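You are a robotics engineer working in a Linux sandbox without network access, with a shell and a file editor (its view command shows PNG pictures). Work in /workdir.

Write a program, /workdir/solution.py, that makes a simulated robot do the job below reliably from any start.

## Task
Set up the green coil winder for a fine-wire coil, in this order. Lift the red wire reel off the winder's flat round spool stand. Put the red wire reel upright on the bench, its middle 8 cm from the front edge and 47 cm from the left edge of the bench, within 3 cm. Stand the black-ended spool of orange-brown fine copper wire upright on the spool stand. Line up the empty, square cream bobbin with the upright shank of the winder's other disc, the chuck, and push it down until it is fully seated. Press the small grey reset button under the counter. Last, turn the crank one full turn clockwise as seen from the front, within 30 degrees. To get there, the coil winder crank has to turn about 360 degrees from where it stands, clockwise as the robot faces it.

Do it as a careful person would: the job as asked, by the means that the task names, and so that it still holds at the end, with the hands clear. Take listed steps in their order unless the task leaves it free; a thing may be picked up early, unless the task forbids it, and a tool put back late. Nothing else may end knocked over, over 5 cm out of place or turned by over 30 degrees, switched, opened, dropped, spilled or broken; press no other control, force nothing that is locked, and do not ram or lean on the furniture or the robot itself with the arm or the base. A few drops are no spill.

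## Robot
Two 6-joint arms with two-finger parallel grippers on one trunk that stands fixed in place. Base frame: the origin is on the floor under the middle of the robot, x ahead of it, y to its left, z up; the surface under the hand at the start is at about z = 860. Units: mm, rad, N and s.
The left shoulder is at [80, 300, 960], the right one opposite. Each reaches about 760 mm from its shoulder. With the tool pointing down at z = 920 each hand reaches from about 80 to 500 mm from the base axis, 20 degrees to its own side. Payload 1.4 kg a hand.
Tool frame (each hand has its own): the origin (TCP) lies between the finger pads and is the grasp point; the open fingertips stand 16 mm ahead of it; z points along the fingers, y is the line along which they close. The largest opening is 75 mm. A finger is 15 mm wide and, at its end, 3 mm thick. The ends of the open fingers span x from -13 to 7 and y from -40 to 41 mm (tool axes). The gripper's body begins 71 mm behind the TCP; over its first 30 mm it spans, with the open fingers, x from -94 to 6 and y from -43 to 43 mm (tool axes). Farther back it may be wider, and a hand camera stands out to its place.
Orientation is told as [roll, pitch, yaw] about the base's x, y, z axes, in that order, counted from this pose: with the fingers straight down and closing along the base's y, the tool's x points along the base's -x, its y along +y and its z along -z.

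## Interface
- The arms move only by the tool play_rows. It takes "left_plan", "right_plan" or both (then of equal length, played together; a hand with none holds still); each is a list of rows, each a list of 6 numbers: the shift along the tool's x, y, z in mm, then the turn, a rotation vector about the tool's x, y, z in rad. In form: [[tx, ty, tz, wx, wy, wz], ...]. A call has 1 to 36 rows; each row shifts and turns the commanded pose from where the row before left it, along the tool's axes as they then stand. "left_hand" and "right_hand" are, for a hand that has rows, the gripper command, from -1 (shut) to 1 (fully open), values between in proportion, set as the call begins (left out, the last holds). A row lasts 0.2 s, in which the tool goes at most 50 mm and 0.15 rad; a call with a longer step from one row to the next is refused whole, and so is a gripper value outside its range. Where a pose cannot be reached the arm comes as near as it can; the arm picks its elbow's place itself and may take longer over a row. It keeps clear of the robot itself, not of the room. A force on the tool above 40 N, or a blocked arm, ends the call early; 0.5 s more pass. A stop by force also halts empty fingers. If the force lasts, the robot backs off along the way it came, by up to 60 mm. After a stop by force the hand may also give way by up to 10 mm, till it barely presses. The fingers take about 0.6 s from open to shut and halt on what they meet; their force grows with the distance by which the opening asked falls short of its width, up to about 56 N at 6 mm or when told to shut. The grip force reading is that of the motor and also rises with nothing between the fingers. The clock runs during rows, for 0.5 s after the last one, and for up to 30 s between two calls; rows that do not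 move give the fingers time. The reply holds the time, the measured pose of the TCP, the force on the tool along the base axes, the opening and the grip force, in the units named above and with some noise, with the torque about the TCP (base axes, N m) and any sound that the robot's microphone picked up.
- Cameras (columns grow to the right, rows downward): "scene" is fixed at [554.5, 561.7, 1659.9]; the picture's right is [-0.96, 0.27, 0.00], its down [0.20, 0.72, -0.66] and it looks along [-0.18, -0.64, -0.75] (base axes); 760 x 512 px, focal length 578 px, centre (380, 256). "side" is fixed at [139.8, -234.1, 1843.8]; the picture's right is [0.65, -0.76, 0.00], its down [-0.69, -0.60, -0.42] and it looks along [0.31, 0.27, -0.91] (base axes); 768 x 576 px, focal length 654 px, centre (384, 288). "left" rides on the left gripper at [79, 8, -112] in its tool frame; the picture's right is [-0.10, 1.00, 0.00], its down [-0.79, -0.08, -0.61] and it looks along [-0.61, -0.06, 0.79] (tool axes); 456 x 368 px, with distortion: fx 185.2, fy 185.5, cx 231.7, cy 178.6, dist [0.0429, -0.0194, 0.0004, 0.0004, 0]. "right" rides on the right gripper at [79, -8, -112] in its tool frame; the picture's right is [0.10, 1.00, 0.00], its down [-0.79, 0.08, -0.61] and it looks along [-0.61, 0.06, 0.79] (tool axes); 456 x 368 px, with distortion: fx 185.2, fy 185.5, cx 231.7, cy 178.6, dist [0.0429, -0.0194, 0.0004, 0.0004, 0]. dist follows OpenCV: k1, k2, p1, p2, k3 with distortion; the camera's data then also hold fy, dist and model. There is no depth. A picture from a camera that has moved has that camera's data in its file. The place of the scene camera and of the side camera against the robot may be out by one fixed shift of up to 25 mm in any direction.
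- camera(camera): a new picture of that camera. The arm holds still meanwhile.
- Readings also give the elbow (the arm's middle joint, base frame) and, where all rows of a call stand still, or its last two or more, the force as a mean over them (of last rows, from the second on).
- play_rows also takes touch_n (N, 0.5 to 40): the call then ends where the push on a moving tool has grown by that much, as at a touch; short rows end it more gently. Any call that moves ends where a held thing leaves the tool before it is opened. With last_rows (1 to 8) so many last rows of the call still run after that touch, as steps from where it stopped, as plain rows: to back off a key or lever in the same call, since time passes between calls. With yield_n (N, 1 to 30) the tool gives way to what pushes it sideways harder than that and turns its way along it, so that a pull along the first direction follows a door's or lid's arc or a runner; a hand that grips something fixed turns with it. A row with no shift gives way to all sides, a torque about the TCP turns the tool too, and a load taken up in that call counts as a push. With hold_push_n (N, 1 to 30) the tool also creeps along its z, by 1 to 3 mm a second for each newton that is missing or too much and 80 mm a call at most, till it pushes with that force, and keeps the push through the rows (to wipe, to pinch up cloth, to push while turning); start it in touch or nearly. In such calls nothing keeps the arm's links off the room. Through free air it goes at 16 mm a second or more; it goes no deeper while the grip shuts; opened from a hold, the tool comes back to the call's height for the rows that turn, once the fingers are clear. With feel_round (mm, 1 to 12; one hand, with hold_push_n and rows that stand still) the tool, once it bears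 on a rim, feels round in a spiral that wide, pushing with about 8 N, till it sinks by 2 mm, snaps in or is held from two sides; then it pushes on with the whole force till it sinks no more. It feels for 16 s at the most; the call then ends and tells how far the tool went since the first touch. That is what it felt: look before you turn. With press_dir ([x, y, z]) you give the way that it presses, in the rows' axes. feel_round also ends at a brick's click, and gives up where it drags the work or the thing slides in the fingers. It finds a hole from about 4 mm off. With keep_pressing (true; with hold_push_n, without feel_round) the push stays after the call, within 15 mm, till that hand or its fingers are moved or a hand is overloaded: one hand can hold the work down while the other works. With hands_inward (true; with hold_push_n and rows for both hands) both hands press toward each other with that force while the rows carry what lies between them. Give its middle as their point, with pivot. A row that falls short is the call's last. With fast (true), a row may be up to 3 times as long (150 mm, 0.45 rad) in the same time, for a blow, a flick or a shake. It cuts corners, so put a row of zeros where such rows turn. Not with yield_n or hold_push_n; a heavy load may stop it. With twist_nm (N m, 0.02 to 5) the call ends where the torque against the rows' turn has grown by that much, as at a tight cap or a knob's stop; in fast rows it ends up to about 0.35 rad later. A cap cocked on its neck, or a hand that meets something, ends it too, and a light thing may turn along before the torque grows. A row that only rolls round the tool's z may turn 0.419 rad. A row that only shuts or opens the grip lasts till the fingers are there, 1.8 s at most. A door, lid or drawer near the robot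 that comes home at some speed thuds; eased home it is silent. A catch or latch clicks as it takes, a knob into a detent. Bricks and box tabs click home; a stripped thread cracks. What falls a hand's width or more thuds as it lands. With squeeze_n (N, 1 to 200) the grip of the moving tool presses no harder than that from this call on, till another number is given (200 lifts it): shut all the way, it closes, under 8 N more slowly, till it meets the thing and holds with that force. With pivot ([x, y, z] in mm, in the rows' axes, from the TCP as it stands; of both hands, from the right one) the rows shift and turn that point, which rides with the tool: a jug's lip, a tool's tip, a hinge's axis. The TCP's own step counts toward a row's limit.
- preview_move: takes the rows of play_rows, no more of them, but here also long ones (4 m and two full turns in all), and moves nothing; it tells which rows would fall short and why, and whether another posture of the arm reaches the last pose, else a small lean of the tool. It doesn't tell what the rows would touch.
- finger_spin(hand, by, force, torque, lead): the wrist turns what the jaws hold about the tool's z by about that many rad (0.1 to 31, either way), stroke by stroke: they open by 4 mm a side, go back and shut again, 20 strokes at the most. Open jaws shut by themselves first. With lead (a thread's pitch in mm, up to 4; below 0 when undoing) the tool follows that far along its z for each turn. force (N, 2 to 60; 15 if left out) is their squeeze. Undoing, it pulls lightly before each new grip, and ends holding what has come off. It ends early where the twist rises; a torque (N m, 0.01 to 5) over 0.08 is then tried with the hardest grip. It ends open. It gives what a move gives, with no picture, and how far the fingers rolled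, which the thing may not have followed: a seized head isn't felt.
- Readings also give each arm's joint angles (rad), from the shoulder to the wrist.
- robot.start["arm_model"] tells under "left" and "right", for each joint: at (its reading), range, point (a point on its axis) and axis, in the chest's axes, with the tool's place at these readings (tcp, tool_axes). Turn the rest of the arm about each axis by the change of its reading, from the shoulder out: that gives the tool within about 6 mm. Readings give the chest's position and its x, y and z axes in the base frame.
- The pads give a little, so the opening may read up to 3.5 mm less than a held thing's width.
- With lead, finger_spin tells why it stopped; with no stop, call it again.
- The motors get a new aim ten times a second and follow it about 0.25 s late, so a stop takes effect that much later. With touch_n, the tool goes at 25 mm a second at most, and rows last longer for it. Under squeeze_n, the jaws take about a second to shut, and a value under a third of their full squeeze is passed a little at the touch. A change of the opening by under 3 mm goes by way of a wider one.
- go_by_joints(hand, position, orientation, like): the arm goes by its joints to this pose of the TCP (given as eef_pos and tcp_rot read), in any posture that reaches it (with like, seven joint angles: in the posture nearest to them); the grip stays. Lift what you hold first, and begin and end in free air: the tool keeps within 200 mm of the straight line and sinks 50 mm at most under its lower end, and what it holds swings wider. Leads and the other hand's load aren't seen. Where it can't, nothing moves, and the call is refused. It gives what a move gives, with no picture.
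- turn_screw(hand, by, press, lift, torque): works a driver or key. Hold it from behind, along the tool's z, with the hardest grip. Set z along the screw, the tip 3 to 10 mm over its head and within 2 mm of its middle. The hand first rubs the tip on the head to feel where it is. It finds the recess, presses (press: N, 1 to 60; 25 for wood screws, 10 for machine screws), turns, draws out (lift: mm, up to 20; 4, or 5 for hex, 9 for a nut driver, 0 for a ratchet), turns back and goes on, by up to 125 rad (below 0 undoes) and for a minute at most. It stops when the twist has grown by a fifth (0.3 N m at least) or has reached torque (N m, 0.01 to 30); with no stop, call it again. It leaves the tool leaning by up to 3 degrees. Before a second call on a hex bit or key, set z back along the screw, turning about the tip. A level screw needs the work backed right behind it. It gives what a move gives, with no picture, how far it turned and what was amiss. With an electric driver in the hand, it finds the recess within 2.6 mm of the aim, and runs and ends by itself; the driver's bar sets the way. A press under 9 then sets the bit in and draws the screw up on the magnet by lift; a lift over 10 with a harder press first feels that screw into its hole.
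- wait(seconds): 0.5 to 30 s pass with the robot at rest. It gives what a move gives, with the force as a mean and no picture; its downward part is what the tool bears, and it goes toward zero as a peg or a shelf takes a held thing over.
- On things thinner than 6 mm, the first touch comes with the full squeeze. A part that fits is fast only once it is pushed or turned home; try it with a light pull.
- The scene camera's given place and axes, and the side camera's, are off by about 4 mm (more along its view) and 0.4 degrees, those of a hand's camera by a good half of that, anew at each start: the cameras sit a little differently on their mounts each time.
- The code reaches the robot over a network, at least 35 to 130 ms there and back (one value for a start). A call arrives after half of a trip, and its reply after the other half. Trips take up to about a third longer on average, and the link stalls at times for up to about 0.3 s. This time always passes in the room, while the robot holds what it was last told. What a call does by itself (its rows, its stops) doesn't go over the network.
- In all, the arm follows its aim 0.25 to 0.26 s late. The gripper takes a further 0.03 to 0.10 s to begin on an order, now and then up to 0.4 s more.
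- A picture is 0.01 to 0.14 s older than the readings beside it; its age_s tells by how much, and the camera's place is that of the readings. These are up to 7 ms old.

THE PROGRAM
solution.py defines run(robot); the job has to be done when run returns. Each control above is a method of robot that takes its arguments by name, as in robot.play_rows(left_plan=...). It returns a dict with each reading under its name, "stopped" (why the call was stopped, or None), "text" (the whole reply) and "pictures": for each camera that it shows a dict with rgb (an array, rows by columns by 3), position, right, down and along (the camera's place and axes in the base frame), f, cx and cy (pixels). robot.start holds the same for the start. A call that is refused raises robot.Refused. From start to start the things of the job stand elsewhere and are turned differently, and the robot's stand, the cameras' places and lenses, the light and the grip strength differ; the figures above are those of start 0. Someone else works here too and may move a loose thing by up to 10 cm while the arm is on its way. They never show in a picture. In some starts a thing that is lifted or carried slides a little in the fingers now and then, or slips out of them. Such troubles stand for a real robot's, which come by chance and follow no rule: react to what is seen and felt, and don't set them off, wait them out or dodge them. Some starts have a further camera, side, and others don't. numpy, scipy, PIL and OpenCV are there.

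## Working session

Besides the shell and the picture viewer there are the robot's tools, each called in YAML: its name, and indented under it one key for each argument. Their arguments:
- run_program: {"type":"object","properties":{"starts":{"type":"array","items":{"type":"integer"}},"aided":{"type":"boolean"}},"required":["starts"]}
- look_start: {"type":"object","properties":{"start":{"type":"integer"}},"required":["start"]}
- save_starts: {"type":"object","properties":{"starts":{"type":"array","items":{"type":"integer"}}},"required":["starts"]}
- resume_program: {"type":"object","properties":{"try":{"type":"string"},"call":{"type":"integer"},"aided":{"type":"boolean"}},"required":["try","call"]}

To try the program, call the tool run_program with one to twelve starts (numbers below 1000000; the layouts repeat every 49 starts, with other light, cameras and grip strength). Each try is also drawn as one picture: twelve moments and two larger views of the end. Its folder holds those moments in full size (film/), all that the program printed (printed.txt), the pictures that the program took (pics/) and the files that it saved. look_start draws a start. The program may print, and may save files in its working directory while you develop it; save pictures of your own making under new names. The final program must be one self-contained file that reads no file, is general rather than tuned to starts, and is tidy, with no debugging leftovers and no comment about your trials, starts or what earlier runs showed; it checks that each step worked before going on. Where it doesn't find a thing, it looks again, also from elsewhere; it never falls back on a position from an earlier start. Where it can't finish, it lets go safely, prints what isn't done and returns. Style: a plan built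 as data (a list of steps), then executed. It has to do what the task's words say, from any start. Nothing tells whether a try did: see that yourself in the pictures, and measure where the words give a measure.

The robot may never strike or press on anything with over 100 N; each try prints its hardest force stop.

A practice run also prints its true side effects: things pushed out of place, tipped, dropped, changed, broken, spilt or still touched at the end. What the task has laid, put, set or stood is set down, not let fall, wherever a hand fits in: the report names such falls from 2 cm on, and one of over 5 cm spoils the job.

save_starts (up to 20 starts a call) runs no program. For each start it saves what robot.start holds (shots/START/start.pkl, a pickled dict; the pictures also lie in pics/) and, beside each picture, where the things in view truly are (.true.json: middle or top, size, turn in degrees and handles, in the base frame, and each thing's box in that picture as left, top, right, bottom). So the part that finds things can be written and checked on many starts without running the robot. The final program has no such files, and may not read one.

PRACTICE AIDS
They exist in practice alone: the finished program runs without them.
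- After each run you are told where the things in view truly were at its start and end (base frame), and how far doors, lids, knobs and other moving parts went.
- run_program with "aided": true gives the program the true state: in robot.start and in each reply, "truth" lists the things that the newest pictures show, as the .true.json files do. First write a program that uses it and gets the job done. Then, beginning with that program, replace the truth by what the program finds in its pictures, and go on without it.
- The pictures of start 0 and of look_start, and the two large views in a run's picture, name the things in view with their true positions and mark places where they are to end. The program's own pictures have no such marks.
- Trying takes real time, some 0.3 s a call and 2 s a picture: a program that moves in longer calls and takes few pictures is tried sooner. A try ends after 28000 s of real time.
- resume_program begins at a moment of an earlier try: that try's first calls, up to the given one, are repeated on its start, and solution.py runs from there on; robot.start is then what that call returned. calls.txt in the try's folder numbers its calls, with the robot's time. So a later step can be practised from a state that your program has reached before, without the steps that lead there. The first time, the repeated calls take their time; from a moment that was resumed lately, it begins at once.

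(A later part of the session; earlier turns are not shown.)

```bash
cd /workdir && cat src/a_geom.py src/b_shapes.py src/c_vision.py
```

```text
import contextlib
import functools
import itertools
from dataclasses import dataclass, field
from typing import Callable

import cv2
import numpy as np
from scipy.spatial.transform import Rotation

UP = np.array([0.0, 0.0, 1.0])
DOWN = np.diag([-1.0, 1.0, -1.0])


class Trouble(Exception):
    """Something did not go as it should."""


# ---------------------------------------------------------------- geometry

def unit(v):
    v = np.asarray(v, float)
    return v / np.maximum(np.linalg.norm(v, axis=-1, keepdims=True), 1e-9)


def dot(a, b):
    return (a * b).sum(-1)


def times(matrix, vector):
    return (matrix @ np.asarray(vector, float)[..., None])[..., 0]


def turn(vector):
    return Rotation.from_rotvec(np.reshape(vector, (-1, 3))).as_matrix().reshape(np.shape(vector) + (3,))


def turn_of(matrix):
    return Rotation.from_matrix(matrix.reshape(-1, 3, 3)).as_rotvec().reshape(matrix.shape[:-1])


def nearest_rotation(matrix):
    u, _, v = np.linalg.svd(matrix)
    return u @ v


class Pose:
    """A place and a turn, or an array of them; poses chain with @ and carry points when called."""

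    def __init__(self, p=(0, 0, 0), R=np.eye(3)):
        shape = np.broadcast_shapes(np.shape(p), np.shape(R)[:-1])
        self.p, self.R = np.broadcast_to(np.asarray(p, float), shape), np.broadcast_to(R, shape + (3,))

    def __matmul__(self, other):
        return Pose(self.p + times(self.R, other.p), self.R @ other.R)

    def __call__(self, points):
        origin = self.p if self.p.ndim == 1 else self.p[..., None, :]
        return np.asarray(points, float) @ self.R.swapaxes(-1, -2) + origin

    def __getitem__(self, index):
        return Pose(self.p[index], self.R[index])

    @property
    def inv(self):
        back = self.R.swapaxes(-1, -2)
        return Pose(-times(back, self.p), back)

    def moved(self, shift, spin=(0, 0, 0)):
        """Shifted, and turned about its own origin, along the outer axes."""
        return Pose(self.p + shift, turn(spin) @ self.R)

    def nudged(self, move):
        return self.moved(move[..., :3], move[..., 3:])

    def gap(self, other):
        """The shift and turn that lead from this pose to the other."""
        return np.concatenate([other.p - self.p, turn_of(other.R @ self.R.swapaxes(-1, -2))], -1)

    @property
    def yaw(self):
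        return np.degrees(np.arctan2(self.R[1, 0] - self.R[0, 1], self.R[0, 0] + self.R[1, 1]))

    @property
    def lean(self):
        return np.degrees(np.arccos(np.clip(self.R[2, 2], -1, 1)))


def standing(p, yaw=0.0):
    return Pose(p, turn(np.multiply.outer(np.radians(yaw), UP)))


def aimed(p, heading, tilt, bank=0.0):
    """Tool poses: the fingers tilted forward from straight down, toward a heading (degrees)."""
    values = np.stack(np.broadcast_arrays(*np.moveaxis(p, -1, 0), heading, bank, -np.asarray(tilt)), -1)
    R = Rotation.from_euler("ZXY", values[..., 3:].reshape(-1, 3), degrees=True).as_matrix() @ DOWN
    return Pose(values[..., :3], R.reshape(values.shape[:-1] + (3, 3)))


def aim_of(pose):
    """The place, heading, tilt and bank of a tool pose, as one vector."""
    heading, bank, pitch = Rotation.from_matrix(pose.R @ DOWN).as_euler("ZXY", degrees=True)
    return np.r_[pose.p, heading, -pitch, bank]


def posed(aims):
    return aimed(aims[..., :3], aims[..., 3], aims[..., 4], aims[..., 5])


class Block:
    """A box between two corners. Its paint names the colour that it shows."""

    def __init__(self, low, high, paint=None):
        self.mid, self.half = np.add(low, high) / 2, np.abs(np.subtract(high, low)) / 2
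        self.paint = paint

    def distance(self, points):
        d = np.abs(points - self.mid) - self.half
        return np.linalg.norm(np.maximum(d, 0), axis=-1) + np.minimum(d.max(-1), 0)

    def hit(self, eye, rays):
        rays = np.where(np.abs(rays) < 1e-9, 1e-9, rays)
        a, b = (self.mid - self.half - eye) / rays, (self.mid + self.half - eye) / rays
        enter, leave = np.minimum(a, b).max(-1), np.maximum(a, b).min(-1)
        return np.where((enter < leave) & (enter > 0), enter, np.inf)

    def edges(self, eye, step):
        axes = np.eye(3)
        for k in range(3):
            i, j = (k + 1) % 3, (k + 2) % 3
            along = spaced(self.half[k], step)[:, None] * axes[k]
            for a, b in itertools.product((-1, 1), repeat=2):
                at = self.mid + a * self.half[i] * axes[i] + b * self.half[j] * axes[j]
                if a * (eye - at)[i] > 0 or b * (eye - at)[j] > 0:
                    yield at + along, np.tile(axes[k], (len(along), 1))


class Drum:
    """A cylinder from its foot along one of the axes."""

    def __init__(self, foot, radius, length, paint=None, axis=2):
        self.axis = np.eye(3)[axis]
        self.across = np.delete(np.eye(3), axis, 0)
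        self.mid = np.add(foot, self.axis * length / 2)
        self.radius, self.half, self.paint = radius, abs(length) / 2, paint

    def distance(self, points):
        q = points - self.mid
        a = np.linalg.norm(q @ self.across.T, axis=-1) - self.radius
        b = np.abs(q @ self.axis) - self.half
        return np.hypot(np.maximum(a, 0), np.maximum(b, 0)) + np.minimum(np.maximum(a, b), 0)

    def hit(self, eye, rays):
        o, d = self.across @ (eye - self.mid), rays @ self.across.T
        a, b = np.maximum((d * d).sum(-1), 1e-12), d @ o
        root = np.sqrt(np.maximum(b * b - a * (o @ o - self.radius ** 2), 0))
        rise, level = rays @ self.axis, (eye - self.mid) @ self.axis
        rise = np.where(np.abs(rise) < 1e-9, 1e-9, rise)
        low, high = (-self.half - level) / rise, (self.half - level) / rise
        enter = np.maximum((-b - root) / a, np.minimum(low, high))
        leave = np.minimum((-b + root) / a, np.maximum(low, high))
        return np.where((enter < leave) & (enter > 0), enter, np.inf)

    def edges(self, eye, step):
        angle = spaced(np.pi, step / self.radius)
        out = np.c_[np.cos(angle), np.sin(angle)] @ self.across
        for end in (-1, 1):
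            rim = self.mid + end * self.half * self.axis + self.radius * out
            seen = (((eye - rim) * out).sum(-1) > 0) | (end * (eye - rim) @ self.axis > 0)
            yield rim[seen], np.cross(self.axis, out)[seen]
        o = self.across @ (eye - self.mid)
        if np.linalg.norm(o) > self.radius:
            along = spaced(self.half, step)[:, None] * self.axis
            for side in (-1, 1):
                a = np.arctan2(o[1], o[0]) + side * np.arccos(self.radius / np.linalg.norm(o))
                at = self.mid + self.radius * np.array([np.cos(a), np.sin(a)]) @ self.across
                yield at + along, np.tile(self.axis, (len(along), 1))


def spaced(half, step):
    count = int(2 * half / step)
    return (np.arange(count) + 0.5 - count / 2) * 2 * half / max(count, 1)


class Shape:
    """A thing made of blocks and drums, in its own frame."""

    def __init__(self, *parts):
        self.parts = parts
        self.hues = np.array([HUES.get(part.paint, 0) for part in parts] + [0])

    def distance(self, points):
        return np.min([part.distance(points) for part in self.parts], axis=0)

    def hit(self, eye, rays):
        """How far each ray goes, and the part that it meets (-1 for none)."""
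        far = np.array([part.hit(eye, rays) for part in self.parts])
        return far.min(0), np.where(np.isfinite(far.min(0)), far.argmin(0), -1)

    def outline(self, eye, pixel):
        """Visible edge points, their tangents, and the step in hue across each."""
        step = max(3 * pixel * np.linalg.norm(eye - self.parts[0].mid), 1.5)
        found = [edge for part in self.parts for edge in part.edges(eye, step)]
        points, tangents = (np.concatenate(x) for x in zip(*found))
        rays = unit(points - eye)
        across = 0.3 * pixel * unit(np.cross(rays, tangents))
        depth = np.linalg.norm(points - eye, axis=1)
        apart = np.diff(np.floor(np.cumsum(np.linalg.norm(np.cross(rays, tangents), axis=1))), prepend=0) > 0
        seen = apart & (self.hit(eye, rays)[0] > depth - 0.3)
        (_, before), (_, after) = self.hit(eye, rays - across), self.hit(eye, rays + across)
        hue = np.sign(self.hues[after] - self.hues[before])
        return points[seen], tangents[seen], hue[seen]


# ---------------------------------------------------------------- the things
# The winder's frame has its origin on the bench under the chuck, x away from
# the robot and z up. A loose thing's origin is the middle of its underside.

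HUES = {"green": 1, "red": -1, "orange": -1}
CHUCK = np.array([0.0, 0.0, 127.0])
STAND = np.array([20.0, -135.0, 124.0])
BUTTON = np.array([-86.0, 5.0, 38.0])
CRANK_AXLE = np.array([-130.0, -120.0, 75.0])
CRANK_HANDLE = np.array([0.0, 0.0, -50.0])

CRANK = Shape(Drum((28, 0, -50), 9.2, -50, axis=0), Drum((33, 0, 0), 4.5, -50))
CHUCK_BARS = Shape(*[Block((s * 28, -15.3, 127), (s * 30.6, 15.3, 134)) for s in (-1, 1)],
                   *[Block((-15.3, s * 28, 127), (15.3, s * 30.6, 134)) for s in (-1, 1)])
WINDER = Shape(
    Block((-79, -189.5, 6.5), (80.3, 69.3, 119.5), "green"),
    Block((-80.2, -189.8, 6.2), (-79.8, 70, 120.3)),
    Block((-80.3, -185.9, 8), (-80.2, 66.3, 116.3), "green"),
    Block((-80.8, -27.3, 60.3), (-80, 38, 91.4)),
    Block((-86, -3, 33), (-80, 13, 43)),
    Drum((0, 0, 121.2), 42, 5.8),
    Drum((0, 0, 127), 7.3, 15),
    *CHUCK_BARS.parts,
    Drum((20, -135, 121), 47.4, 3),
    *[Drum((20 + a * 33.3, -135 + b * 33.3, 124), 2.1, 16) for a in (-1, 1) for b in (-1, 1)],
    Drum((71, -70, 120), 2.8, 30),
    Drum((-80, -120, 75), 8.6, -22.6, axis=0),
)


def crank_at(angle):
    """The crank's pose, so many degrees clockwise from hanging down."""
    return Pose(CRANK_AXLE, turn(np.multiply.outer(np.radians(angle), [1, 0, 0])))


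@dataclass(eq=False)
class Thing:
    """A loose thing: two flanges with a core between them, gripped at some depth under its top."""

    name: str
    shape: Shape
    paint: str
    width: float
    height: float
    depth: float
    weight: float
    square: bool = False


def wound(name, paint, flange, wire, height, depth, weight):
    shape = Shape(Drum((0, 0, 2.5), wire, height - 5, paint),
                  Drum((0, 0, 0), flange, 2.5), Drum((0, 0, height), flange, -2.5))
    return Thing(name, shape, paint, 2 * flange, height, depth, weight)


REEL = wound("red wire reel", "red", 29.7, 25, 35, 9, 2.0)
SPOOL = wound("fine wire spool", "orange", 31.8, 26.8, 50, 13, 4.0)
BOBBIN = Thing("bobbin", Shape(Block((-13, -13, 2.8), (13, 13, 42.2), "cream"),
                               Block((-25, -25, 0), (25, 25, 2.8), "cream"),
                               Block((-25, -25, 42.2), (25, 25, 45), "cream"),
                               Block((-9, -9, -0.05), (9, 9, 45.05))), "cream", 50, 45, 6, 0.2, square=True)
THINGS = (REEL, SPOOL, BOBBIN)


def finger(width, side):
    """The corners of one finger in the tool's frame."""
    corners = np.array([(7, 0, 16), (-9, 0, 15), (7, 3, 15), (-14, 0, 0), (7, 8, -10),
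                        (-42, 0, -36), (7, 22, -55), (7, 24, -70), (7, 0, -70), (-42, 0, -70)], float)
    return (corners + [0, width / 2, 0]) * [1, side, 1]


class Wire:
    """An outline given as chains of corners, for what is always seen from one place."""

    hues = np.zeros(1)

    def __init__(self, *chains):
        pieces = [(np.array(a), np.subtract(b, a)) for chain in chains for a, b in zip(chain, chain[1:])]
        runs = [(a + d / 2 + spaced(np.linalg.norm(d) / 2, 1.5)[:, None] * unit(d), unit(d)) for a, d in pieces]
        self.points = np.concatenate([points for points, _ in runs])
        self.tangents = np.concatenate([np.tile(d, (len(points), 1)) for points, d in runs])

    def outline(self, eye, pixel):
        return self.points, self.tangents, np.zeros(len(self.points))


FINGER_EDGE = [(6.5, 22.9, -50), (6.5, 16.9, -35), (6.5, 10.3, -20), (6.5, 6.3, -8), (6.5, 1.9, 15.5),
               (-2.3, 0, 15), (-19, 0, 0), (-26.5, 0, -14), (-35.5, 0, -26)]
OPEN_FINGERS = Wire(*[[(x, side * (37.5 + y), z) for x, y, z in FINGER_EDGE] for side in (-1, 1)])


# ---------------------------------------------------------------- pictures

class View:
    """A picture with its camera's pose, and the images that edges are sought in."""

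    def __init__(self, picture):
        self.rgb = np.asarray(picture["rgb"], np.float32)
        axes = np.array([picture["right"], picture["down"], picture["along"]], float).T
        self.pose = Pose(picture["position"], nearest_rotation(axes))
        self.focal = np.array([picture["f"], picture.get("fy", picture["f"])])
        self.centre = np.array([picture["cx"], picture["cy"]]) - 0.5
        self.lens = np.array(picture.get("dist", np.zeros(5)), float)
        self.free = np.ones(self.rgb.shape[:2], np.float32)
        soft = cv2.GaussianBlur(self.rgb, (0, 0), 0.7)
        light = cv2.GaussianBlur(self.rgb.mean(2), (0, 0), 3.0) + 15
        hue = soft @ np.array([-0.62, 1.0, -0.38], np.float32)
        self.soft, self.hue = soft, hue / (soft.mean(2) + 15)
        self.hue_slope = np.dstack(slopes(cv2.GaussianBlur(hue, (0, 0), 0.8))) / light[..., None]
        yellow = cv2.GaussianBlur(soft @ np.array([0.5, 0.5, -1.0], np.float32), (0, 0), 0.7)
        gx, gy = slopes(np.dstack([soft / 3 ** 0.5, 2 * yellow]).astype(np.float32))
        self.tensor = np.dstack([(gx * gx - gy * gy).sum(2), 2 * (gx * gy).sum(2)]) / light[..., None] ** 2

    def project(self, points):
        """Pixels of points in space; those out of the lens's field land far outside."""
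        c = self.pose.inv(points)
        xy = c[..., :2] / np.maximum(c[..., 2:], 1e-3)
        x, y = xy[..., 0], xy[..., 1]
        r2 = np.minimum(x * x + y * y, 3.0)
        k1, k2, p1, p2 = self.lens[:4]
        skew = np.stack([2 * p1 * x * y + p2 * (r2 + 2 * x * x), p1 * (r2 + 2 * y * y) + 2 * p2 * x * y], -1)
        return np.clip((xy * (1 + k1 * r2 + k2 * r2 * r2)[..., None] + skew) * self.focal + self.centre, -9e3, 9e3)

    def rays(self, pixels):
        xy = (np.asarray(pixels, float).reshape(-1, 1, 2) - self.centre) / self.focal
        xy = cv2.undistortPoints(xy, np.eye(3), self.lens).reshape(-1, 2)
        return unit(np.c_[xy, np.ones(len(xy))]) @ self.pose.R.T

    def on_level(self, pixels, level):
        rays = self.rays(pixels)
        return self.pose.p + rays * ((level - self.pose.p[2]) / rays[:, 2:])

    def hide_gripper(self, tool, width):
        """Mark the pixels that the camera's own gripper covers."""
        body = [(x, y, z) for x in (7, -94) for y in (-64, 64) for z in (-66, -118)]
        for corners in (finger(width, -1), finger(width, 1), body):
            pixels = self.project(tool(corners))
            if corners is body:
                pixels = np.r_[pixels, pixels + [0, 400]]
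            cv2.fillConvexPoly(self.free, cv2.convexHull(np.round(pixels).astype(np.int32)), 0)
        self.free = cv2.erode(self.free, np.ones((7, 7)))

    def shows(self, paint):
        """How surely each pixel has this paint, from 0 to 1."""
        red, green, blue = np.log(self.soft + 4).transpose(2, 0, 1)
        warm, yellow = red - green, green - blue
        bright = green - np.median(green[self.free > 0])
        margins = {"green": [(-0.1 - warm) / 0.08, (yellow + 0.1) / 0.1, (0.35 - yellow) / 0.1],
                   "red": [(warm - 0.35) / 0.25, (0.4 - yellow) / 0.15],
                   "orange": [(warm - 0.3) / 0.15, (yellow - 0.4) / 0.25, (yellow - warm + 0.1) / 0.25],
                   "cream": [(0.15 - np.abs(warm)) / 0.05, yellow / 0.05, (0.35 - yellow) / 0.1, bright / 0.5]}
        return np.clip(np.min(margins[paint], axis=0), 0, 1) * self.free

    def edge_strength(self, pixels, normals, hue):
        """How clear the expected edge is at each pixel; about 1 for a good one."""
        nx, ny = normals[..., 0], normals[..., 1]
        tensor, slope = sample(self.tensor, pixels), sample(self.hue_slope, pixels)
        plain = np.sqrt(np.maximum(tensor[..., 0] * (nx * nx - ny * ny) + tensor[..., 1] * 2 * nx * ny, 0)) / 0.08
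        across, along = slope[..., 0] * nx + slope[..., 1] * ny, slope[..., 0] * ny - slope[..., 1] * nx
        coloured = np.maximum(hue * across - 0.7 * np.abs(along), 0) / 0.03
        return plain * np.where(hue == 0, 1, np.minimum(2 * coloured, 1))


def slopes(image):
    return cv2.Scharr(image, -1, 1, 0) / 32, cv2.Scharr(image, -1, 0, 1) / 32


def sample(image, pixels):
    """The image at these pixels, interpolated; zero outside."""
    flat = np.asarray(pixels, np.float32).reshape(-1, 2)
    padded = np.resize(flat, (len(flat) // 1024 + 1, 1024, 2))
    values = cv2.remap(image, padded, None, cv2.INTER_LINEAR).reshape((-1,) + image.shape[2:])
    return values[:len(flat)].reshape(np.shape(pixels)[:-1] + image.shape[2:])


def visible_edges(view, shape, pose, others=()):
    """Edge points of a shape that the view should show: points, tangents, hue steps."""
    points, tangents, hue = shape.outline(pose.inv(view.pose.p), 1 / view.focal[0])
    points, tangents = pose(points), tangents @ pose.R.T
    seen = sample(view.free, view.project(points)) > 0.99
    sight = points - view.pose.p
    for other, place in others:
        seen &= other.hit(place.inv(view.pose.p), unit(sight) @ place.R)[0] > np.linalg.norm(sight, axis=1) - 1
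    return points[seen], tangents[seen], hue[seen]


def pixels_and_normals(view, points, tangents):
    pixels = view.project(points)
    along = unit(view.project(points + 0.5 * tangents) - pixels)
    return pixels, np.stack([-along[..., 1], along[..., 0]], -1)


@dataclass
class Fit:
    pose: Pose
    support: float = 0.0
    count: int = 0
    information: np.ndarray = field(default_factory=lambda: np.zeros((6, 6)))

    @property
    def merit(self):
        return self.support * np.sqrt(self.count)


def fit(views, shape, pose, slack, reaches, pivot=None, others=(), start=None):
    """Move a shape till its edges lie on those in the views.

    slack is the covariance of the shift (mm) and turn (rad, about the pivot) that is to be
    expected; reaches are the search ranges in pixels, from coarse to fine.
    """
    pivot = pose.p if pivot is None else pivot
    stiffness, result = np.linalg.inv(slack), Fit(pose)
    move = Pose(pivot).gap((start or pose) @ pose.inv @ Pose(pivot))

    def placed():
        return Pose(pivot).moved(move[:3], move[3:]) @ Pose(-pivot) @ pose

    for reach in reaches:
        now, rows, gaps, weights = placed(), [], [], []
        offsets = np.arange(-reach - 0.5, reach + 0.6, 0.5)
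        for view in views:
            points, tangents, hue = visible_edges(view, shape, now, others)
            if reach > 3:
                keep = (hue != 0) | (not shape.hues.any())
                points, tangents, hue = points[keep], tangents[keep], hue[keep]
            pixels, normals = pixels_and_normals(view, points, tangents)
            line = pixels[:, None] + offsets[:, None] * normals[:, None]
            strength = view.edge_strength(line, normals[:, None], hue[:, None]) * (sample(view.free, line) > 0.99)
            low, mid, high = strength[:, :-2], strength[:, 1:-1], strength[:, 2:]
            clear = np.tanh(mid) * ((mid >= low) & (mid > high) & (mid > 0.3))
            best = np.argmax(clear * np.exp(-(offsets[1:-1] / reach) ** 2), axis=1)
            low, mid, high, clear = (x[np.arange(len(best)), best] for x in (low, mid, high, clear))
            gaps.append(offsets[best + 1] + 0.25 * np.clip((high - low) / np.maximum(2 * mid - low - high, 1e-6), -1, 1))
            weights.append(clear)
            pull = np.stack([((view.project(points + d) - pixels) * normals).sum(1) for d in np.eye(3)], 1)
            rows.append(np.c_[pull, np.cross(points - pivot - move[:3], pull)])
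        rows, gaps, weights = np.concatenate(rows), np.concatenate(gaps), np.concatenate(weights)
        if len(rows) < 8:
            return Fit(pose)
        step = np.zeros(6)
        for scale in np.geomspace(reach, max(reach / 4, 0.6), 5):
            weight = weights / (1 + ((gaps - rows @ step) / scale) ** 2) ** 2 / max(reach / 2, 1) ** 2
            information = (rows.T * weight) @ rows
            step = np.linalg.solve(information + stiffness, rows.T @ (weight * gaps) - stiffness @ move)
        move += step
        matched = weights * (np.abs(gaps - rows @ step) < 1.0)
        result = Fit(placed(), matched.mean(), int((matched > 0).sum()), information)
    return result


def guesses(view, shape, pose, slack, pivot=None, others=(), count=4):
    """Poses within the slack at which the shape's outline roughly lies on edges."""
    pivot = pose.p if pivot is None else pivot
    points, tangents, hue = visible_edges(view, shape, pose, others)
    keep = np.flatnonzero((hue != 0) | (not shape.hues.any()))
    if len(keep) < 8:
        return [pose]
    keep = keep[::len(keep) // 150 + 1]
    points, hue, (_, normals) = points[keep], hue[keep], pixels_and_normals(view, points[keep], tangents[keep])
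    if shape.hues.any():
        marked = np.clip(view.hue * shape.hues.sum().clip(-1, 1) / 0.15, 0, 1)
        edges, wanted = np.dstack(slopes(marked)), normals * (hue * shape.hues.sum().clip(-1, 1))[:, None]
    else:
        edges = view.tensor / (np.linalg.norm(view.tensor, axis=2, keepdims=True) + 0.004)
        wanted = np.c_[normals[:, 0] ** 2 - normals[:, 1] ** 2, 2 * normals[:, 0] * normals[:, 1]]
    edges = edges * view.free[..., None]
    dice, root = np.random.default_rng(0), np.linalg.cholesky(slack)
    draws = dice.normal(size=(1500, 6)) * 1.2
    for blur, jitter in ((6, 0.35), (4, 0.2), (2.5, 0.1), (1.5, 0.0)):
        moves = draws @ root.T
        moved = (points - pivot) @ Rotation.from_rotvec(moves[:, 3:]).as_matrix().transpose(0, 2, 1)
        met = sample(cv2.GaussianBlur(edges, (0, 0), blur), view.project(moved + pivot + moves[:, None, :3]))
        score = (met * wanted).sum(2).mean(1)
        order = np.argsort(0.004 * score.max() * (draws ** 2).sum(1) - score)
        draws = (draws[order[:50]] + jitter * dice.normal(size=(20, 50, 6))).reshape(-1, 6)
    return [Pose(pivot).moved(m[:3], m[3:]) @ Pose(-pivot) @ pose for m in moves[order[:5 * count:5]]]


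def locate(view, shape, pose, slack, pivot=None, others=()):
    """The best fit of a shape that may be far from where it is expected."""

    def best(starts, reaches):
        fits = [fit([view], shape, pose, slack, reaches, pivot, others, start) for start in starts]
        return max(fits, key=lambda f: f.merit)

    rough = best([pose] + guesses(view, shape, pose, slack, pivot, others), (5, 3, 2)).pose
    sight = 0.03 * (rough.p - view.pose.p)
    return best([rough.moved(shift) for shift in (0, sight, -sight, 2.5 * UP, -2.5 * UP)], (2, 1.5, 1.5))


def spread(shift, spin):
    """A covariance from the expected shifts (mm) and turns (degrees) along each axis."""
    return np.diag(np.r_[np.broadcast_to(shift, 3), np.radians(np.broadcast_to(spin, 3))] ** 2)
```

```bash
cd /workdir && cat src/d_finding.py src/e_linkage.py src/f_arm.py
```

```text
# ---------------------------------------------------------------- finding things

def level_grid(low, high, step, level):
    x, y = np.meshgrid(np.arange(low[0], high[0], step), np.arange(low[1], high[1], step), indexing="ij")
    return np.stack([x, y, np.full_like(x, level)], -1).astype(float)


def patches(view, paint, size, grid, count):
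    """The points of a level grid at which the clearest patches of a paint and size are seen."""
    step = grid[1, 0, 0] - grid[0, 0, 0]
    marked = sample(view.shows(paint), view.project(grid))
    blob = cv2.GaussianBlur(marked, (0, 0), size / step / 4) - cv2.GaussianBlur(marked, (0, 0), size / step / 1.5)
    peaks = (blob > 0.03) & (blob == cv2.dilate(blob, np.ones((int(size / step / 2) | 1,) * 2)))
    return grid[peaks][np.argsort(-blob[peaks])[:count]]


def find_winder(view, level):
    """The winder's pose in the view's own frame, tried on the largest green patches within reach."""
    middle, fits = WINDER.parts[0].mid, [Fit(Pose())]
    mask = cv2.morphologyEx((view.shows("green") > 0.7).astype(np.uint8), cv2.MORPH_OPEN, np.ones((5, 5)))
    outlines = cv2.findContours(mask, cv2.RETR_EXTERNAL, cv2.CHAIN_APPROX_SIMPLE)[0]
    for outline in sorted(outlines, key=cv2.contourArea, reverse=True)[:3]:
        m = cv2.moments(cv2.convexHull(outline))
        spot = view.on_level([m["m10"] / m["m00"], m["m01"] / m["m00"]], level + middle[2])[0]
        if np.linalg.norm(spot[:2]) < 1200:
            fits.append(locate(view, WINDER, Pose(spot - middle), spread((25, 25, 15), (0.4, 0.4, 4))))
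    return max(fits, key=lambda f: f.merit)


def likeness(view, thing, found, others=()):
    """How well the picture shows the thing at a fitted pose, in outline and in paint; about 0.5 when clearly."""
    middle = found.pose(UP * thing.height / 2)
    span = np.linspace(-0.8, 0.8, 36) * thing.width
    pixels = view.project(middle + (np.stack(np.meshgrid(span, span), -1).reshape(-1, 2) @ view.pose.R.T[:2]))
    pixels = pixels[sample(view.free, pixels) > 0.99]
    if len(pixels) < 200:
        return 0.0
    rays = view.rays(pixels)
    far, part = thing.shape.hit(found.pose.inv(view.pose.p), rays @ found.pose.R)
    painted = np.array([p.paint == thing.paint for p in thing.shape.parts] + [False])[part]
    for other, place in others:
        painted &= other.hit(place.inv(view.pose.p), rays @ place.R)[0] > far
    if min(painted.sum(), (part < 0).sum(), (part > 0).sum()) < 30:
        return 0.0
    shown = sample(view.shows(thing.paint), pixels)
    contrast = max(shown[painted].mean() - shown[part < 0].mean(), 0)
    if thing.paint != "cream":
        contrast *= 1 - np.median(sample(view.shows("cream"), pixels[part > 0]))
    return found.support * np.sqrt(contrast)


def search(view, thing, level, low, high, others=()):
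    """The likeliest place of a thing that stands on this level: its likeness and its pose."""
    rise = thing.height * (0.8 if thing.square else 0.3)
    best = (0.0, None)
    for spot in patches(view, thing.paint, thing.width, level_grid(low, high, 4, level + rise), 3):
        slack = spread((14, 14, 2), (1.5, 1.5, 20 if thing.square else 0.1))
        for yaw in (0, 45) if thing.square else (0,):
            found = locate(view, thing.shape, standing(spot - rise * UP, yaw), slack, others=others)
            best = max(best, (likeness(view, thing, found, others), found.pose), key=lambda x: x[0])
    return best


def edge_profile(view, axis, offsets, span):
    """For lines on the bench's plane, how much the colour changes across them along most of the span."""
    grid = np.zeros((len(offsets), len(span), 3))
    grid[..., axis], grid[..., 1 - axis] = offsets[:, None], span
    pixels = view.project(grid)
    seen = (sample(view.free, pixels) > 0.99) & (WINDER.hit(view.pose.p, unit(grid - view.pose.p))[1] < 0)
    colour = np.log(sample(view.soft, pixels) + 10)
    colour += 2 * (colour - colour.mean(2, keepdims=True))
    change = np.linalg.norm(cv2.filter2D(colour, -1, np.sign(np.arange(-8.0, 9))[:, None] / 8), axis=2)
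    seen = cv2.erode(seen.astype(np.uint8), np.ones((17, 1))) > 0
    return np.array([np.quantile(row[ok], 0.35) if ok.sum() > 15 else np.nan for row, ok in zip(change, seen)])


def bench_edge(views, axis, offsets, span):
    """Where the bench ends along an axis: the first line on the way out that most views show."""
    profiles = np.ma.masked_invalid([edge_profile(view, axis, offsets, span) for view in views])
    change = np.ma.median(profiles, axis=0).filled(0)
    if change.max() < 0.25:
        raise Trouble("an edge of the bench is not to be seen")
    first = np.argmax(change >= 0.25)
    return offsets[first + np.argmax(change[first:first + 9])]


def turned_to(view, shape, placed, angles, others=()):
    """The angle, from these on, at which a part that turns fits best; None if it doesn't show."""
    axis = unit(placed(0).gap(placed(1))[3:])
    slack = spread(0.7, 0.2 + 6 * np.abs(axis))
    fits = [fit([view], shape, placed(angle), slack, (5, 3, 2), others=others) for angle in angles]
    angle, best = max(zip(angles, fits), key=lambda pair: pair[1].merit)
    if best.support < 0.4 or best.count < 15:
        return None
    return angle + np.degrees(placed(angle).gap(best.pose)[3:] @ axis)


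# ---------------------------------------------------------------- the arms

class Linkage:
    """One arm's geometry: a turn about the vertical, three parallel hinges, a swivel and a roll."""

    def __init__(self, start, hand):
        model, used = start["arm_model"][hand], [0, 1, 3, 4, 5, 6]
        chest = Pose(start["chest position"], np.transpose(start["chest axes"]))
        tool = chest @ Pose(model["tcp"], nearest_rotation(np.transpose(model["tool_axes"])))
        points, axes = chest(model["point"])[used], (np.array(model["axis"]) @ chest.R.T)[used]
        wrist = points[5] + axes[5] * dot(points[4] - points[5], axes[5])
        self.wrist = tool.inv(wrist)
        self.foot = np.r_[points[0, :2], points[1, 2]]
        self.lengths = np.linalg.norm(np.diff([self.foot, *points[1:4], wrist], axis=0), axis=1)
        angles, _, own_axes, _ = self.posture(tool)
        ends = (np.array(model["range"])[used].T - np.array(model["at"])[used]) * np.sign(dot(axes, own_axes))
        self.low, self.high = angles + ends.min(0), angles + ends.max(0)

    def posture(self, tool):
        """Joint angles, points on the axes, the axes, and the reach to spare, for any number of tool poses."""
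        offset, upper, fore, link = self.lengths
        wrist, fingers = tool.p + tool.R @ self.wrist, tool.R[..., 2]
        out = unit((wrist - self.foot) * [1, 1, 0])
        side = np.cross(UP, out)
        swivel = unit(np.cross(fingers, side))
        last = np.cross(side, swivel)
        shoulder, hinge = self.foot + offset * out, wrist - link * last
        span = np.linalg.norm(hinge - shoulder, axis=-1)
        rise = np.arctan2((hinge - shoulder)[..., 2], dot(hinge - shoulder, out))
        first = rise + np.arccos(np.clip((span ** 2 + upper ** 2 - fore ** 2) / (2 * span * upper), -1, 1))
        second = rise - np.arccos(np.clip((span ** 2 + fore ** 2 - upper ** 2) / (2 * span * fore), -1, 1))
        elbow = shoulder + upper * (np.cos(first)[..., None] * out + np.sin(first)[..., None] * UP)
        angles = np.stack([np.arctan2(out[..., 1], out[..., 0]), -first, first - second,
                           second - np.arctan2(last[..., 2], dot(last, out)),
                           np.arcsin(np.clip(dot(fingers, side), -1, 1)),
                           np.arctan2(dot(swivel, tool.R[..., 1]), -dot(swivel, tool.R[..., 0]))], -1)
        points = np.stack([self.foot + 0 * out, shoulder, elbow, hinge, wrist, wrist], -2)
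        axes = np.stack([UP + 0 * out, side, side, side, swivel, fingers], -2)
        return angles, points, axes, upper + fore - span

    def room(self, tool):
        """How far the poses are from the arm's limits, in mm of reach or half degrees of a joint."""
        angles, _, _, spare = self.posture(tool)
        return np.minimum(spare, 2 * np.degrees(np.minimum(angles - self.low, self.high - angles).min(-1)))

    def state(self, tool):
        """The joint angles, the Jacobian and the torques of the arm's own weight (N m)."""
        angles, points, axes, _ = self.posture(tool)
        middles = (points[..., 1:, :] + np.concatenate([points[..., 2:, :], tool.p[..., None, :]], -2)) / 2
        weights = np.triu(np.tile([13, 10, 4, 3.5, 6.5], (6, 1)), -1) / 1000
        torques = dot(np.cross(UP, weights @ middles - weights.sum(1)[:, None] * points), axes)
        jacobian = np.concatenate([np.cross(axes, tool.p[..., None, :] - points), axes], -1).swapaxes(-1, -2)
        return angles, jacobian, torques


class Calibration:
    """A Kalman filter for the gap between the pose that an arm reads and the one that it has.

    Its state holds joint offsets, sag under weight, a shift of the base, a shift and turn of the
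    tool, and a local rest that fades as the joints move on.
    """

    SIZES = np.r_[np.radians([1.5, 2.5, 3, 3, 2.5, 3.5]), np.radians([0.01, 0.1, 0.3, 0.4, 1.0, 0.1]),
                  [12] * 3, [3] * 3, np.radians([0.4] * 3), [1.3] * 3, np.radians([0.3] * 3)]
    LOCAL = np.arange(len(SIZES)) >= 21

    def __init__(self, link, reading):
        self.link, self.angles = link, link.state(reading)[0]
        self.mean, self.covariance = np.zeros(len(self.SIZES)), np.eye(len(self.SIZES))
        self.learn(reading, np.linalg.inv(spread(14, 4)), np.zeros(6))

    def terms(self, reading):
        """How each part of the state moves the tool, and how much of each is left at this reading."""
        angles, jacobian, torques = self.link.state(reading)
        outer = np.broadcast_to(np.eye(6), jacobian.shape)
        own = np.zeros(jacobian.shape)
        own[..., :3, :3] = own[..., 3:, 3:] = reading.R
        effect = np.concatenate([jacobian, jacobian * torques[..., None, :], outer[..., :3], own, outer], -1)
        left = np.exp(-np.linalg.norm(angles - self.angles, axis=-1) / 1.2 - 0.03)
        return effect * self.SIZES, np.where(self.LOCAL, left[..., None], 1.0)

    def gap(self, reading):
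        effect, left = self.terms(reading)
        return times(effect, left * self.mean)

    def doubt(self, reading):
        """The covariance of that gap."""
        effect, left = self.terms(reading)
        return effect @ (self.covariance * np.outer(left, left) + np.diag(1 - left ** 2)) @ effect.T

    def learn(self, reading, information, pull):
        """Take in a measurement of the gap's error, in information form."""
        effect, left = self.terms(reading)
        prior = self.covariance * np.outer(left, left) + np.diag(1 - left ** 2)
        self.covariance = np.linalg.inv(np.linalg.inv(prior) + effect.T @ information @ effect)
        self.mean = left * self.mean + self.covariance @ effect.T @ pull
        self.angles = self.link.state(reading)[0]


def length(move):
    """The size of a shift and turn, as far as it moves the hand's parts."""
    return np.maximum(np.linalg.norm(move[..., :3], axis=-1), 250 * np.linalg.norm(move[..., 3:], axis=-1))


class Arm:
    """An arm with its hand and camera, moved by the pose that its fingers truly have."""

    FRICTION = np.radians([0.18, 0.14, 0.52, 0.44, 0.3, 0.26])
    FRICTION_PER_LOAD = np.radians([0, 0.063, 0, 0, 0, 0])
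    STIFFNESS = np.array([80, 80, 80, 40, 10, 10]) * 1000.0

    def __init__(self, robot, hand):
        self.robot, self.hand = robot, hand
        self.link = Linkage(robot.start, hand)
        self.take(robot.start)
        self.rest()
        self.calibration = Calibration(self.link, self.reading)
        self.mount = self.reading.inv @ View(robot.start["pictures"][hand]).pose
        self.base, self.fingers, self.finger_fits = Pose(), Pose(), []
        self.held = self.grip = None
        self.clicks = 0

    def take(self, reply):
        turned = Rotation.from_euler("xyz", reply[f"{self.hand}_tcp_rot"]).as_matrix()
        self.reading = Pose(reply[f"{self.hand}_eef_pos"], turned @ DOWN)
        self.width = reply[f"{self.hand}_width"]

    def rest(self):
        """Note that the arm is commanded to just where it is."""
        self.command, self.lead, self.trim, self.push = self.reading, np.zeros(6), np.zeros(6), np.zeros(3)

    @property
    def pose(self):
        return self.base @ self.reading.nudged(self.calibration.gap(self.reading)) @ self.fingers

    def reading_for(self, pose):
        wanted = reading = self.base.inv @ pose @ self.fingers.inv
        for _ in range(2):
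            reading = wanted.nudged(-self.calibration.gap(reading))
        return reading

    def room(self, pose):
        wanted = self.base.inv @ pose @ self.fingers.inv
        return self.link.room(wanted.nudged(-self.calibration.gap(wanted)))

    def doubt(self, pose):
        """How far the fingers may be from a pose that they are sent to (mm)."""
        return np.sqrt(np.trace(self.calibration.doubt(self.reading_for(pose))[:3, :3]))

    def play(self, commands, steps, **options):
        """Send the arm through these commanded poses, by at most so many mm a row to each."""
        rows, last = [], self.command
        for command, step in zip(commands, steps):
            move = last.gap(command)
            count = int(length(move) / min(step, 36)) + 1
            for _ in range(count):
                rows.append((move.reshape(2, 3) @ last.R / count).ravel().tolist())
                last = last.nudged(move / count)
        for first in range(0, len(rows), 36):
            try:
                reply = self.robot.play_rows(**{f"{self.hand}_plan": rows[first:first + 36]}, **options)
            except self.robot.Refused as refusal:
                raise Trouble(f"a move of the {self.hand} arm was refused: {refusal}")
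            self.take(reply)
            self.clicks += str(reply.get("heard")).count("click")
            for row in rows[first:first + 36]:
                self.command = self.command @ Pose(row[:3], turn(row[3:]))
            if reply["stopped"]:
                self.rest()
                raise Trouble(f"the {self.hand} arm was stopped: {reply['stopped']}")
            if "out of reach" in reply["text"]:
                meant, self.command = self.command, self.command_for(self.reading)
                if length(meant.gap(self.command)) > 12:
                    raise Trouble(f"the {self.hand} arm fell short of its way")

    def command_for(self, reading):
        """The joints are soft: the command must lead by their friction and by the push that is wanted."""
        jacobian = self.link.state(reading)[1]
        return reading.nudged(self.trim + jacobian @ (self.lead + self.push @ jacobian[:3] / self.STIFFNESS))

    def follow(self, path, push=None):
        """Move along an array of poses, while the hand's push (N) changes to the one given."""
        aims = self.reading_for(path)
        aims = Pose(np.r_[[self.reading.p], aims.p], np.r_[[self.reading.R], aims.R])
        angles, _, torques = self.link.state(aims)
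        frictions = self.FRICTION + self.FRICTION_PER_LOAD * np.abs(torques)
        steps = length(aims[:-1].gap(aims[1:]))
        pushes = np.linspace(self.push, self.push if push is None else push, len(angles))
        commands = []
        for k in range(1, len(angles)):
            self.lead = np.clip(self.lead + 6 * (angles[k] - angles[k - 1]), -frictions[k], frictions[k])
            self.push, self.trim = pushes[k], self.trim * np.exp(-steps[k - 1] / 100)
            commands.append(self.command_for(aims[k]))
        self.play(commands + commands[-1:], [*(1.2 * steps + 4), 4])

    def slide(self, goal, step=10, start=None, push=None):
        """Move in a straight line, by so many mm a row."""
        start = start or self.pose
        move = start.gap(goal)
        count = int(length(move) / step) + 1
        self.follow(start.nudged(np.linspace(0, 1, count + 1)[1:, None] * move), push)

    def bear(self, push):
        """Change the hand's push without moving it."""
        self.slide(self.pose, push=push)

    def near(self, goal, within):
        miss = self.pose.gap(goal)
        return max(np.linalg.norm(miss[:3]), 90 * np.linalg.norm(miss[3:])) < within

    def settle(self, goal, within=2.5):
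        """In free air, take out what is left of the way to a pose."""
        for share in (0.0, 0.6, 0.6):
            if not self.near(goal, within):
                self.trim = self.trim + share * self.pose.gap(goal)
                self.slide(goal, 4)

    def weigh(self, goal):
        """Take the sag below a pose for load, and bear it."""
        rise = self.link.state(self.reading)[1][2]
        self.slide(goal, start=goal, push=self.push + UP * (goal.p - self.pose.p)[2] / (rise ** 2 / self.STIFFNESS).sum())

    def open_to(self, width, **options):
        self.play([self.command], [1], **{f"{self.hand}_hand": 2 * min(width, 75) / 75 - 1}, **options)

    def look(self, others=()):
        """A view from the hand's camera. Where it shows the winder, the arm learns where it is."""
        view = View(self.robot.camera(camera=self.hand)["pictures"][self.hand])
        self.reading, view.pose = view.pose @ self.mount.inv, self.mount
        if self.width > 73.5 and len(self.finger_fits) < 5:
            self.finger_fits.append(locate(view, OPEN_FINGERS, Pose(), spread(2.5, 0.2), self.mount.p))
            best = sorted(self.finger_fits, key=lambda f: -f.support)[:3]
            self.fingers = Pose(np.median([f.pose.p for f in best], axis=0))
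        view.hide_gripper(self.fingers, self.width)
        view.pose = self.pose @ self.fingers.inv @ self.mount
        if self.held:
            others = [*others, (self.held.shape, self.pose @ self.grip)]
        outer = np.kron(np.eye(2), self.base.R)
        slack = outer @ self.calibration.doubt(self.reading) @ outer.T * 2 + spread(1, 0.2)
        tool = self.pose @ self.fingers.inv
        found = locate(view, WINDER, Pose(), slack, tool.p, others)
        view.aligned = found.support > 0.3 and found.count > 50
        if view.aligned:
            pull = (found.information + np.linalg.inv(slack)) @ tool.gap(found.pose.inv @ tool)
            blunt = outer.T @ np.linalg.inv(5 * np.eye(6) + found.information @ spread(0.3, 0.05))
            self.calibration.learn(self.reading, blunt @ found.information @ outer, blunt @ pull)
            view.pose = self.pose @ self.fingers.inv @ self.mount
        return view
```

```bash
cd /workdir && cat src/g_room.py src/i_plan.py
```

```text
# ---------------------------------------------------------------- keeping clear

HOUSING = Shape(
    Block((-81, -190, 0), (81, 70, 121)), Block((-55, -215, 0), (55, 95, 12)),
    Drum((0, 0, 120), 42, 14), Drum((0, 0, 127), 8, 30), Drum((20, -135, 120), 48, 4), Drum((71, -70, 120), 3, 30),
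    Drum((-80, -120, 75), 8.6, -23, axis=0), *[Drum((20 + a * 33.3, -135 + b * 33.3, 124), 2.1, 16) for a in (-1, 1) for b in (-1, 1)])
ANYWHERE = Shape(Block((-300, -900, 0), (900, 900, 52)), Block((-81, -190, 0), (81, 70, 175)))
OTHER_HAND = Shape(Block((-140, -62, -280), (100, 62, 16)))


def hand_balls(width):
    """Balls (x, y, z, radius) that cover the gripper and its camera, in the tool's frame."""
    body = [(x, y, -86, 20) for x in (-76, -44, -12) for y in (-26, 0, 26)]
    body += [(-44, 0, z, 36) for z in (-125, -165, -205, -245)] + [(-102, 0, -172, 38)]
    body += [(x, 0, -124, 9) for x in (10, 35, 60)] + [(86, y, -124, 21) for y in (-8, 8)]
    slices = ((13, -8, 5, 2), (5, -15, 5, 3), (-4, -21, 6, 4), (-14, -27, 8, 4),
              (-26, -36, 13, 3), (-40, -42, 19, 3), (-58, -42, 24, 2))
    fingers = [(x, side * thick / 2, z, thick / 2) for z, top, thick, count in slices for side in (-1, 1)
               for x in np.linspace(7 - thick / 2, top + thick / 2, count)]
    sides = np.r_[np.zeros(len(body)), np.sign(np.array(fingers)[:, 1])]
    return np.r_[body, fingers] + np.multiply.outer(width, np.outer(sides, [0, 0.5, 0, 0]))


def thing_balls(thing, pose):
    angles = np.arange(12) * np.pi / 6 + np.pi / 4
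    rim = np.c_[np.cos(angles), np.sin(angles)]
    rim *= (thing.width / 2 - 3) / (np.abs(rim).max(1, keepdims=True) if thing.square else 1)
    points = [(x, y, z) for x, y in np.r_[rim, [(0, 0)]] for z in (3, thing.height - 3)]
    return np.c_[pose(points), np.full(len(points), 3)]


class Room:
    """What stands where, in the winder's frame."""

    def __init__(self, arms):
        self.arms, self.places = arms, {}
        self.front = self.left = None
        self.crank = 0.0

    def seen(self, *but):
        """The shapes that may hide one another in a picture."""
        places = {**self.places, **{arm.held: arm.pose @ arm.grip for arm in self.arms if arm.held}}
        return [(thing.shape, place) for thing, place in places.items() if thing not in but]

    def solids(self, arm, but=()):
        """What an arm must keep clear of. While a thing is missing, that is wherever it may stand."""
        front = -300 if self.front is None else self.front
        bench = Shape(Block((front, -900, -900), (900, 900, 0)), Block((-900, -900, -900), (900, 900, -45)),
                      Block((front, -900, 0), (900, -350, 65)), Block((260, -900, 0), (900, 900, 90)))
        solids = [(bench, Pose()), (HOUSING, Pose()), (CRANK, crank_at(self.crank))]
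        solids += [(ANYWHERE, Pose())] * (len(self.seen()) < len(THINGS))
        solids = [solid for solid in solids if solid[0] not in but]
        solids += [(thing.shape, place) for thing, place in self.places.items() if thing not in but]
        return solids + [(OTHER_HAND, other.pose) for other in self.arms if other is not arm and other not in but]

    def clearance(self, balls, poses, solids):
        centres = poses(balls[..., :3])
        flat = centres.reshape(-1, 3)
        gaps = np.min([shape.distance(place.inv(flat)) for shape, place in solids], axis=0)
        return (gaps.reshape(centres.shape[:-1]) - balls[..., 3]).min(-1)

    def strain(self, arm, poses, width, but=()):
        """How awkward the poses are: 0 with room to spare, infinite where the arm can't go."""
        room, clear = arm.room(poses), self.clearance(hand_balls(width), poses, self.solids(arm, (*but, *self.arms)))
        cost = (np.maximum(30 - room, 0) / 12) ** 2 + (np.maximum(14 - clear, 0) / 6) ** 2
        return np.where((room > 5) & (clear > 2.5), cost, np.inf)

    def easiest(self, ways, dislike, width, but=()):
        """Of several ways, each an array of poses, the easiest one and the arm for it."""
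        costs = np.array([self.strain(arm, ways, width, but).max(1) + dislike for arm in self.arms])
        if not np.isfinite(costs.min()):
            raise Trouble("no hand can get there")
        arm, way = np.unravel_index(costs.argmin(), costs.shape)
        return self.arms[arm], way

    def route(self, arm, goal):
        """A smooth path to a pose that stays in reach and clear of all things, a pose for each row."""
        balls, solids = hand_balls(max(arm.width, 40)), self.solids(arm)
        if arm.held:
            balls = np.r_[balls, thing_balls(arm.held, arm.grip)]
        first, last = aim_of(arm.pose), aim_of(goal)

        def curves(bends, count):
            t = np.linspace(0, 1, count)[:, None]
            basis = np.hstack([4 * t * (1 - t) ** 3, 6 * t ** 2 * (1 - t) ** 2, 4 * t ** 3 * (1 - t)])
            return posed(first + t * (last - first) + basis @ bends)

        def judge(bends, count=24):
            paths = curves(bends, count)
            room, clear = arm.room(paths), self.clearance(balls, paths, solids)
            short = np.maximum(25 - clear, 0) ** 2 + 0.5 * np.maximum(20 - room, 0) ** 2
            short += 30 * np.maximum(8 - clear, 0) ** 2 + 30 * np.maximum(4 - room, 0) ** 2
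            steps = length(paths[:, :-1].gap(paths[:, 1:]))
            cost = (steps * (1 + 0.02 * (short[:, 1:] + short[:, :-1]))).sum(1)
            return cost, clear.min(1) > min(6, clear[0, 0] - 1, clear[0, -1] - 1), room.min(1) > min(0, room[0, 0] - 1)

        dice, scale = np.random.default_rng(0), np.array([60, 60, 60, 15, 3 if arm.held else 15, 0])
        bends = np.array([np.outer([1, 1, 1], [x, 0, z, 0, 0, 0]) for x in (0, -80, -160) for z in range(0, 250, 40)])
        for size in (1, 1, 0.7, 0.7, 0.5, 0.3, 0.2, 0.1):
            best = bends[np.argsort(judge(bends)[0])[:4]]
            bends = np.r_[best, (best + size * scale * dice.normal(size=(9, 4, 3, 6))).reshape(-1, 3, 6)]
        _, clear, reached = judge(best[:1], 60)
        if not (clear[0] and reached[0]):
            raise Trouble(f"the {arm.hand} hand has no clear way")
        path = curves(best[0], 400)
        gone = np.r_[0, np.cumsum(length(path[:-1].gap(path[1:])))]
        t = np.linspace(0, 1, int(gone[-1] / 22) + 3)[1:]
        return path[np.minimum(np.searchsorted(gone, gone[-1] * (t + t * t * (3 - 2 * t)) / 2), 399)]


@dataclass(eq=False)
class Spot:
    """A place for a thing to stand, how near to it the thing must end, and how hard it is pushed down."""

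    pose: Pose
    within: float = 15.0
    push: float = 1.0

    @property
    def rise(self):
        """How far above the spot the thing comes and goes."""
        return 38.0 if np.linalg.norm(self.pose.p - CHUCK) < 35 else 28.0

    def holds(self, place):
        miss = place.p - self.pose.p
        return np.linalg.norm(miss[:2]) < self.within and abs(miss[2]) < 5 and place.lean < 7


@dataclass
class Leg:
    """One way to carry a thing: the arm, the thing's pose in its fingers, and the heading at either end."""

    cost: float
    arm: Arm
    grip: Pose
    take: float
    leave: float
    goal: Spot

    def grasp(self, thing, place):
        height = UP * (thing.height - thing.depth)
        return standing(place(height) - height, self.take) @ self.grip.inv


def standoff(grasp, share=1.0):
    return grasp.moved(share * (15 * UP - 60 * grasp.R[..., 2]))


def opening(thing, place, heading):
    """How wide the fingers must be to pass the thing."""
    skew = np.radians(np.asarray(heading) - place.yaw)
    across = thing.width * (np.abs(np.cos(skew)) + np.abs(np.sin(skew)) if thing.square else 1 + 0 * skew)
    return np.minimum(across + 15, 75)


def usual_grips(thing):
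    """Poses for a thing in the fingers, which may be tilted, short of its middle or high; the dislike for each."""
    offsets = [(0, 0), (0, 7), (13, 7)] if thing.square else [(0, 0), (0, 5)]
    tilt, short, high = np.array([(tilt, *offset) for tilt in np.arange(30.0, 91, 5) for offset in offsets]).T
    hands = aimed(np.c_[-short, 0 * short, thing.height - thing.depth + high], 0, tilt)
    return hands.inv, ((tilt - 50) / 25) ** 2 + short / 4 + high / 4


def choose_leg(room, thing, goal):
    """The first leg of the easiest way to the goal: straight there, or by a rest on the bench."""
    holder = next((arm for arm in room.arms if arm.held is thing), None)
    source = None if holder else Spot(room.places[thing])
    usual = usual_grips(thing)

    @functools.cache
    def ways(arm, spot, held):
        """For each grip, the least strain of a grasp at the spot, and its heading."""
        if spot is None:
            return np.zeros(1), np.zeros(1)
        headings, skews = np.arange(-90, 91, 7.5), 0
        if thing.square:
            faces = (spot.pose.yaw + 45) % 90 + np.array([[-135], [-45], [45]])
            skews = np.arange(-32, 33, 8) if spot is source else np.zeros(1)
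            headings, skews = (faces + skews).ravel(), np.tile(skews, 3)
        grasps = standing(spot.pose.p, headings) @ (arm.grip[None] if held else usual[0])[:, None].inv
        width = opening(thing, spot.pose, headings)
        cost = sum(room.strain(arm, standoff(grasps, share), width, [thing]) for share in (0, 0.4, 1)) / 2
        cost += room.strain(arm, grasps.moved(UP * spot.rise), thing.width, [thing])
        facing = np.degrees(np.arctan2(*(spot.pose.p - arm.base(arm.link.foot))[1::-1]))
        cost += ((headings - facing / 2) / 45) ** 2 + (skews / 13) ** 2
        return cost.min(1), headings[cost.argmin(1)]

    def leg(start, end):
        held, legs = start is None, []
        grips, dislike = (holder.grip[None], np.zeros(1)) if held else usual
        for arm in [holder] if held else room.arms:
            (there, take), (back, leave) = ways(arm, start, held), ways(arm, end, held)
            k = np.argmin(there + back + dislike)
            legs.append(Leg(there[k] + back[k] + dislike[k], arm, grips[k], take[k], leave[k], end))
        return min(legs, key=lambda way: way.cost)

    best = leg(source, goal)
    total, solids = best.cost, room.solids(None, [thing, *room.arms])[1:]
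    for y, yaw in itertools.product(np.arange(-300, room.left - 45, 30), (0, -20, 20) if thing.square else (0,)):
        rest = Spot(standing((room.front + 55, y, 0), yaw))
        if total > 8 and room.clearance(thing_balls(thing, Pose()), rest.pose, solids) > 15:
            first = leg(source, rest)
            if first.cost + leg(rest, goal).cost + 8 < total:
                best, total = first, first.cost + leg(rest, goal).cost + 8
    if not np.isfinite(total):
        raise Trouble(f"no hand can carry the {thing.name} to its place")
    return best


# ---------------------------------------------------------------- the plan

@dataclass
class Step:
    """A part of the job. Its action checks its own work, and may be begun anew after any trouble."""

    what: str
    action: Callable
    arguments: tuple = ()
    tries: int = 6


PLAN = [
    Step("find the winder, the edges of the bench and the things", Cell.survey, tries=3),
    Step("put the red wire reel on the bench", Cell.put_on_bench, (REEL, 80, 470)),
    Step("stand the fine wire spool on the spool stand", Cell.put_on_stand, (SPOOL,)),
    Step("seat the bobbin on the chuck", Cell.seat_on_chuck, (BOBBIN,)),
    Step("press the reset button", Cell.press_reset, tries=4),
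    Step("turn the crank one full turn clockwise", Cell.turn_crank, (360,)),
    Step("take the hands clear and see that all still holds", Cell.finish, tries=3),
]


def carry_out(cell, step):
    for _ in range(step.tries):
        try:
            step.action(cell, *step.arguments)
            return True
        except Trouble as trouble:
            print(f"Trouble: {trouble}.")
            cell.recover()
    return False


def run(robot):
    cell = Cell(robot)
    for index, step in enumerate(PLAN):
        if not carry_out(cell, step):
            cell.give_up()
            print("Not done: " + "; ".join(left.what for left in PLAN[index:]) + ".")
            return
    print("The winder is set up.")
```

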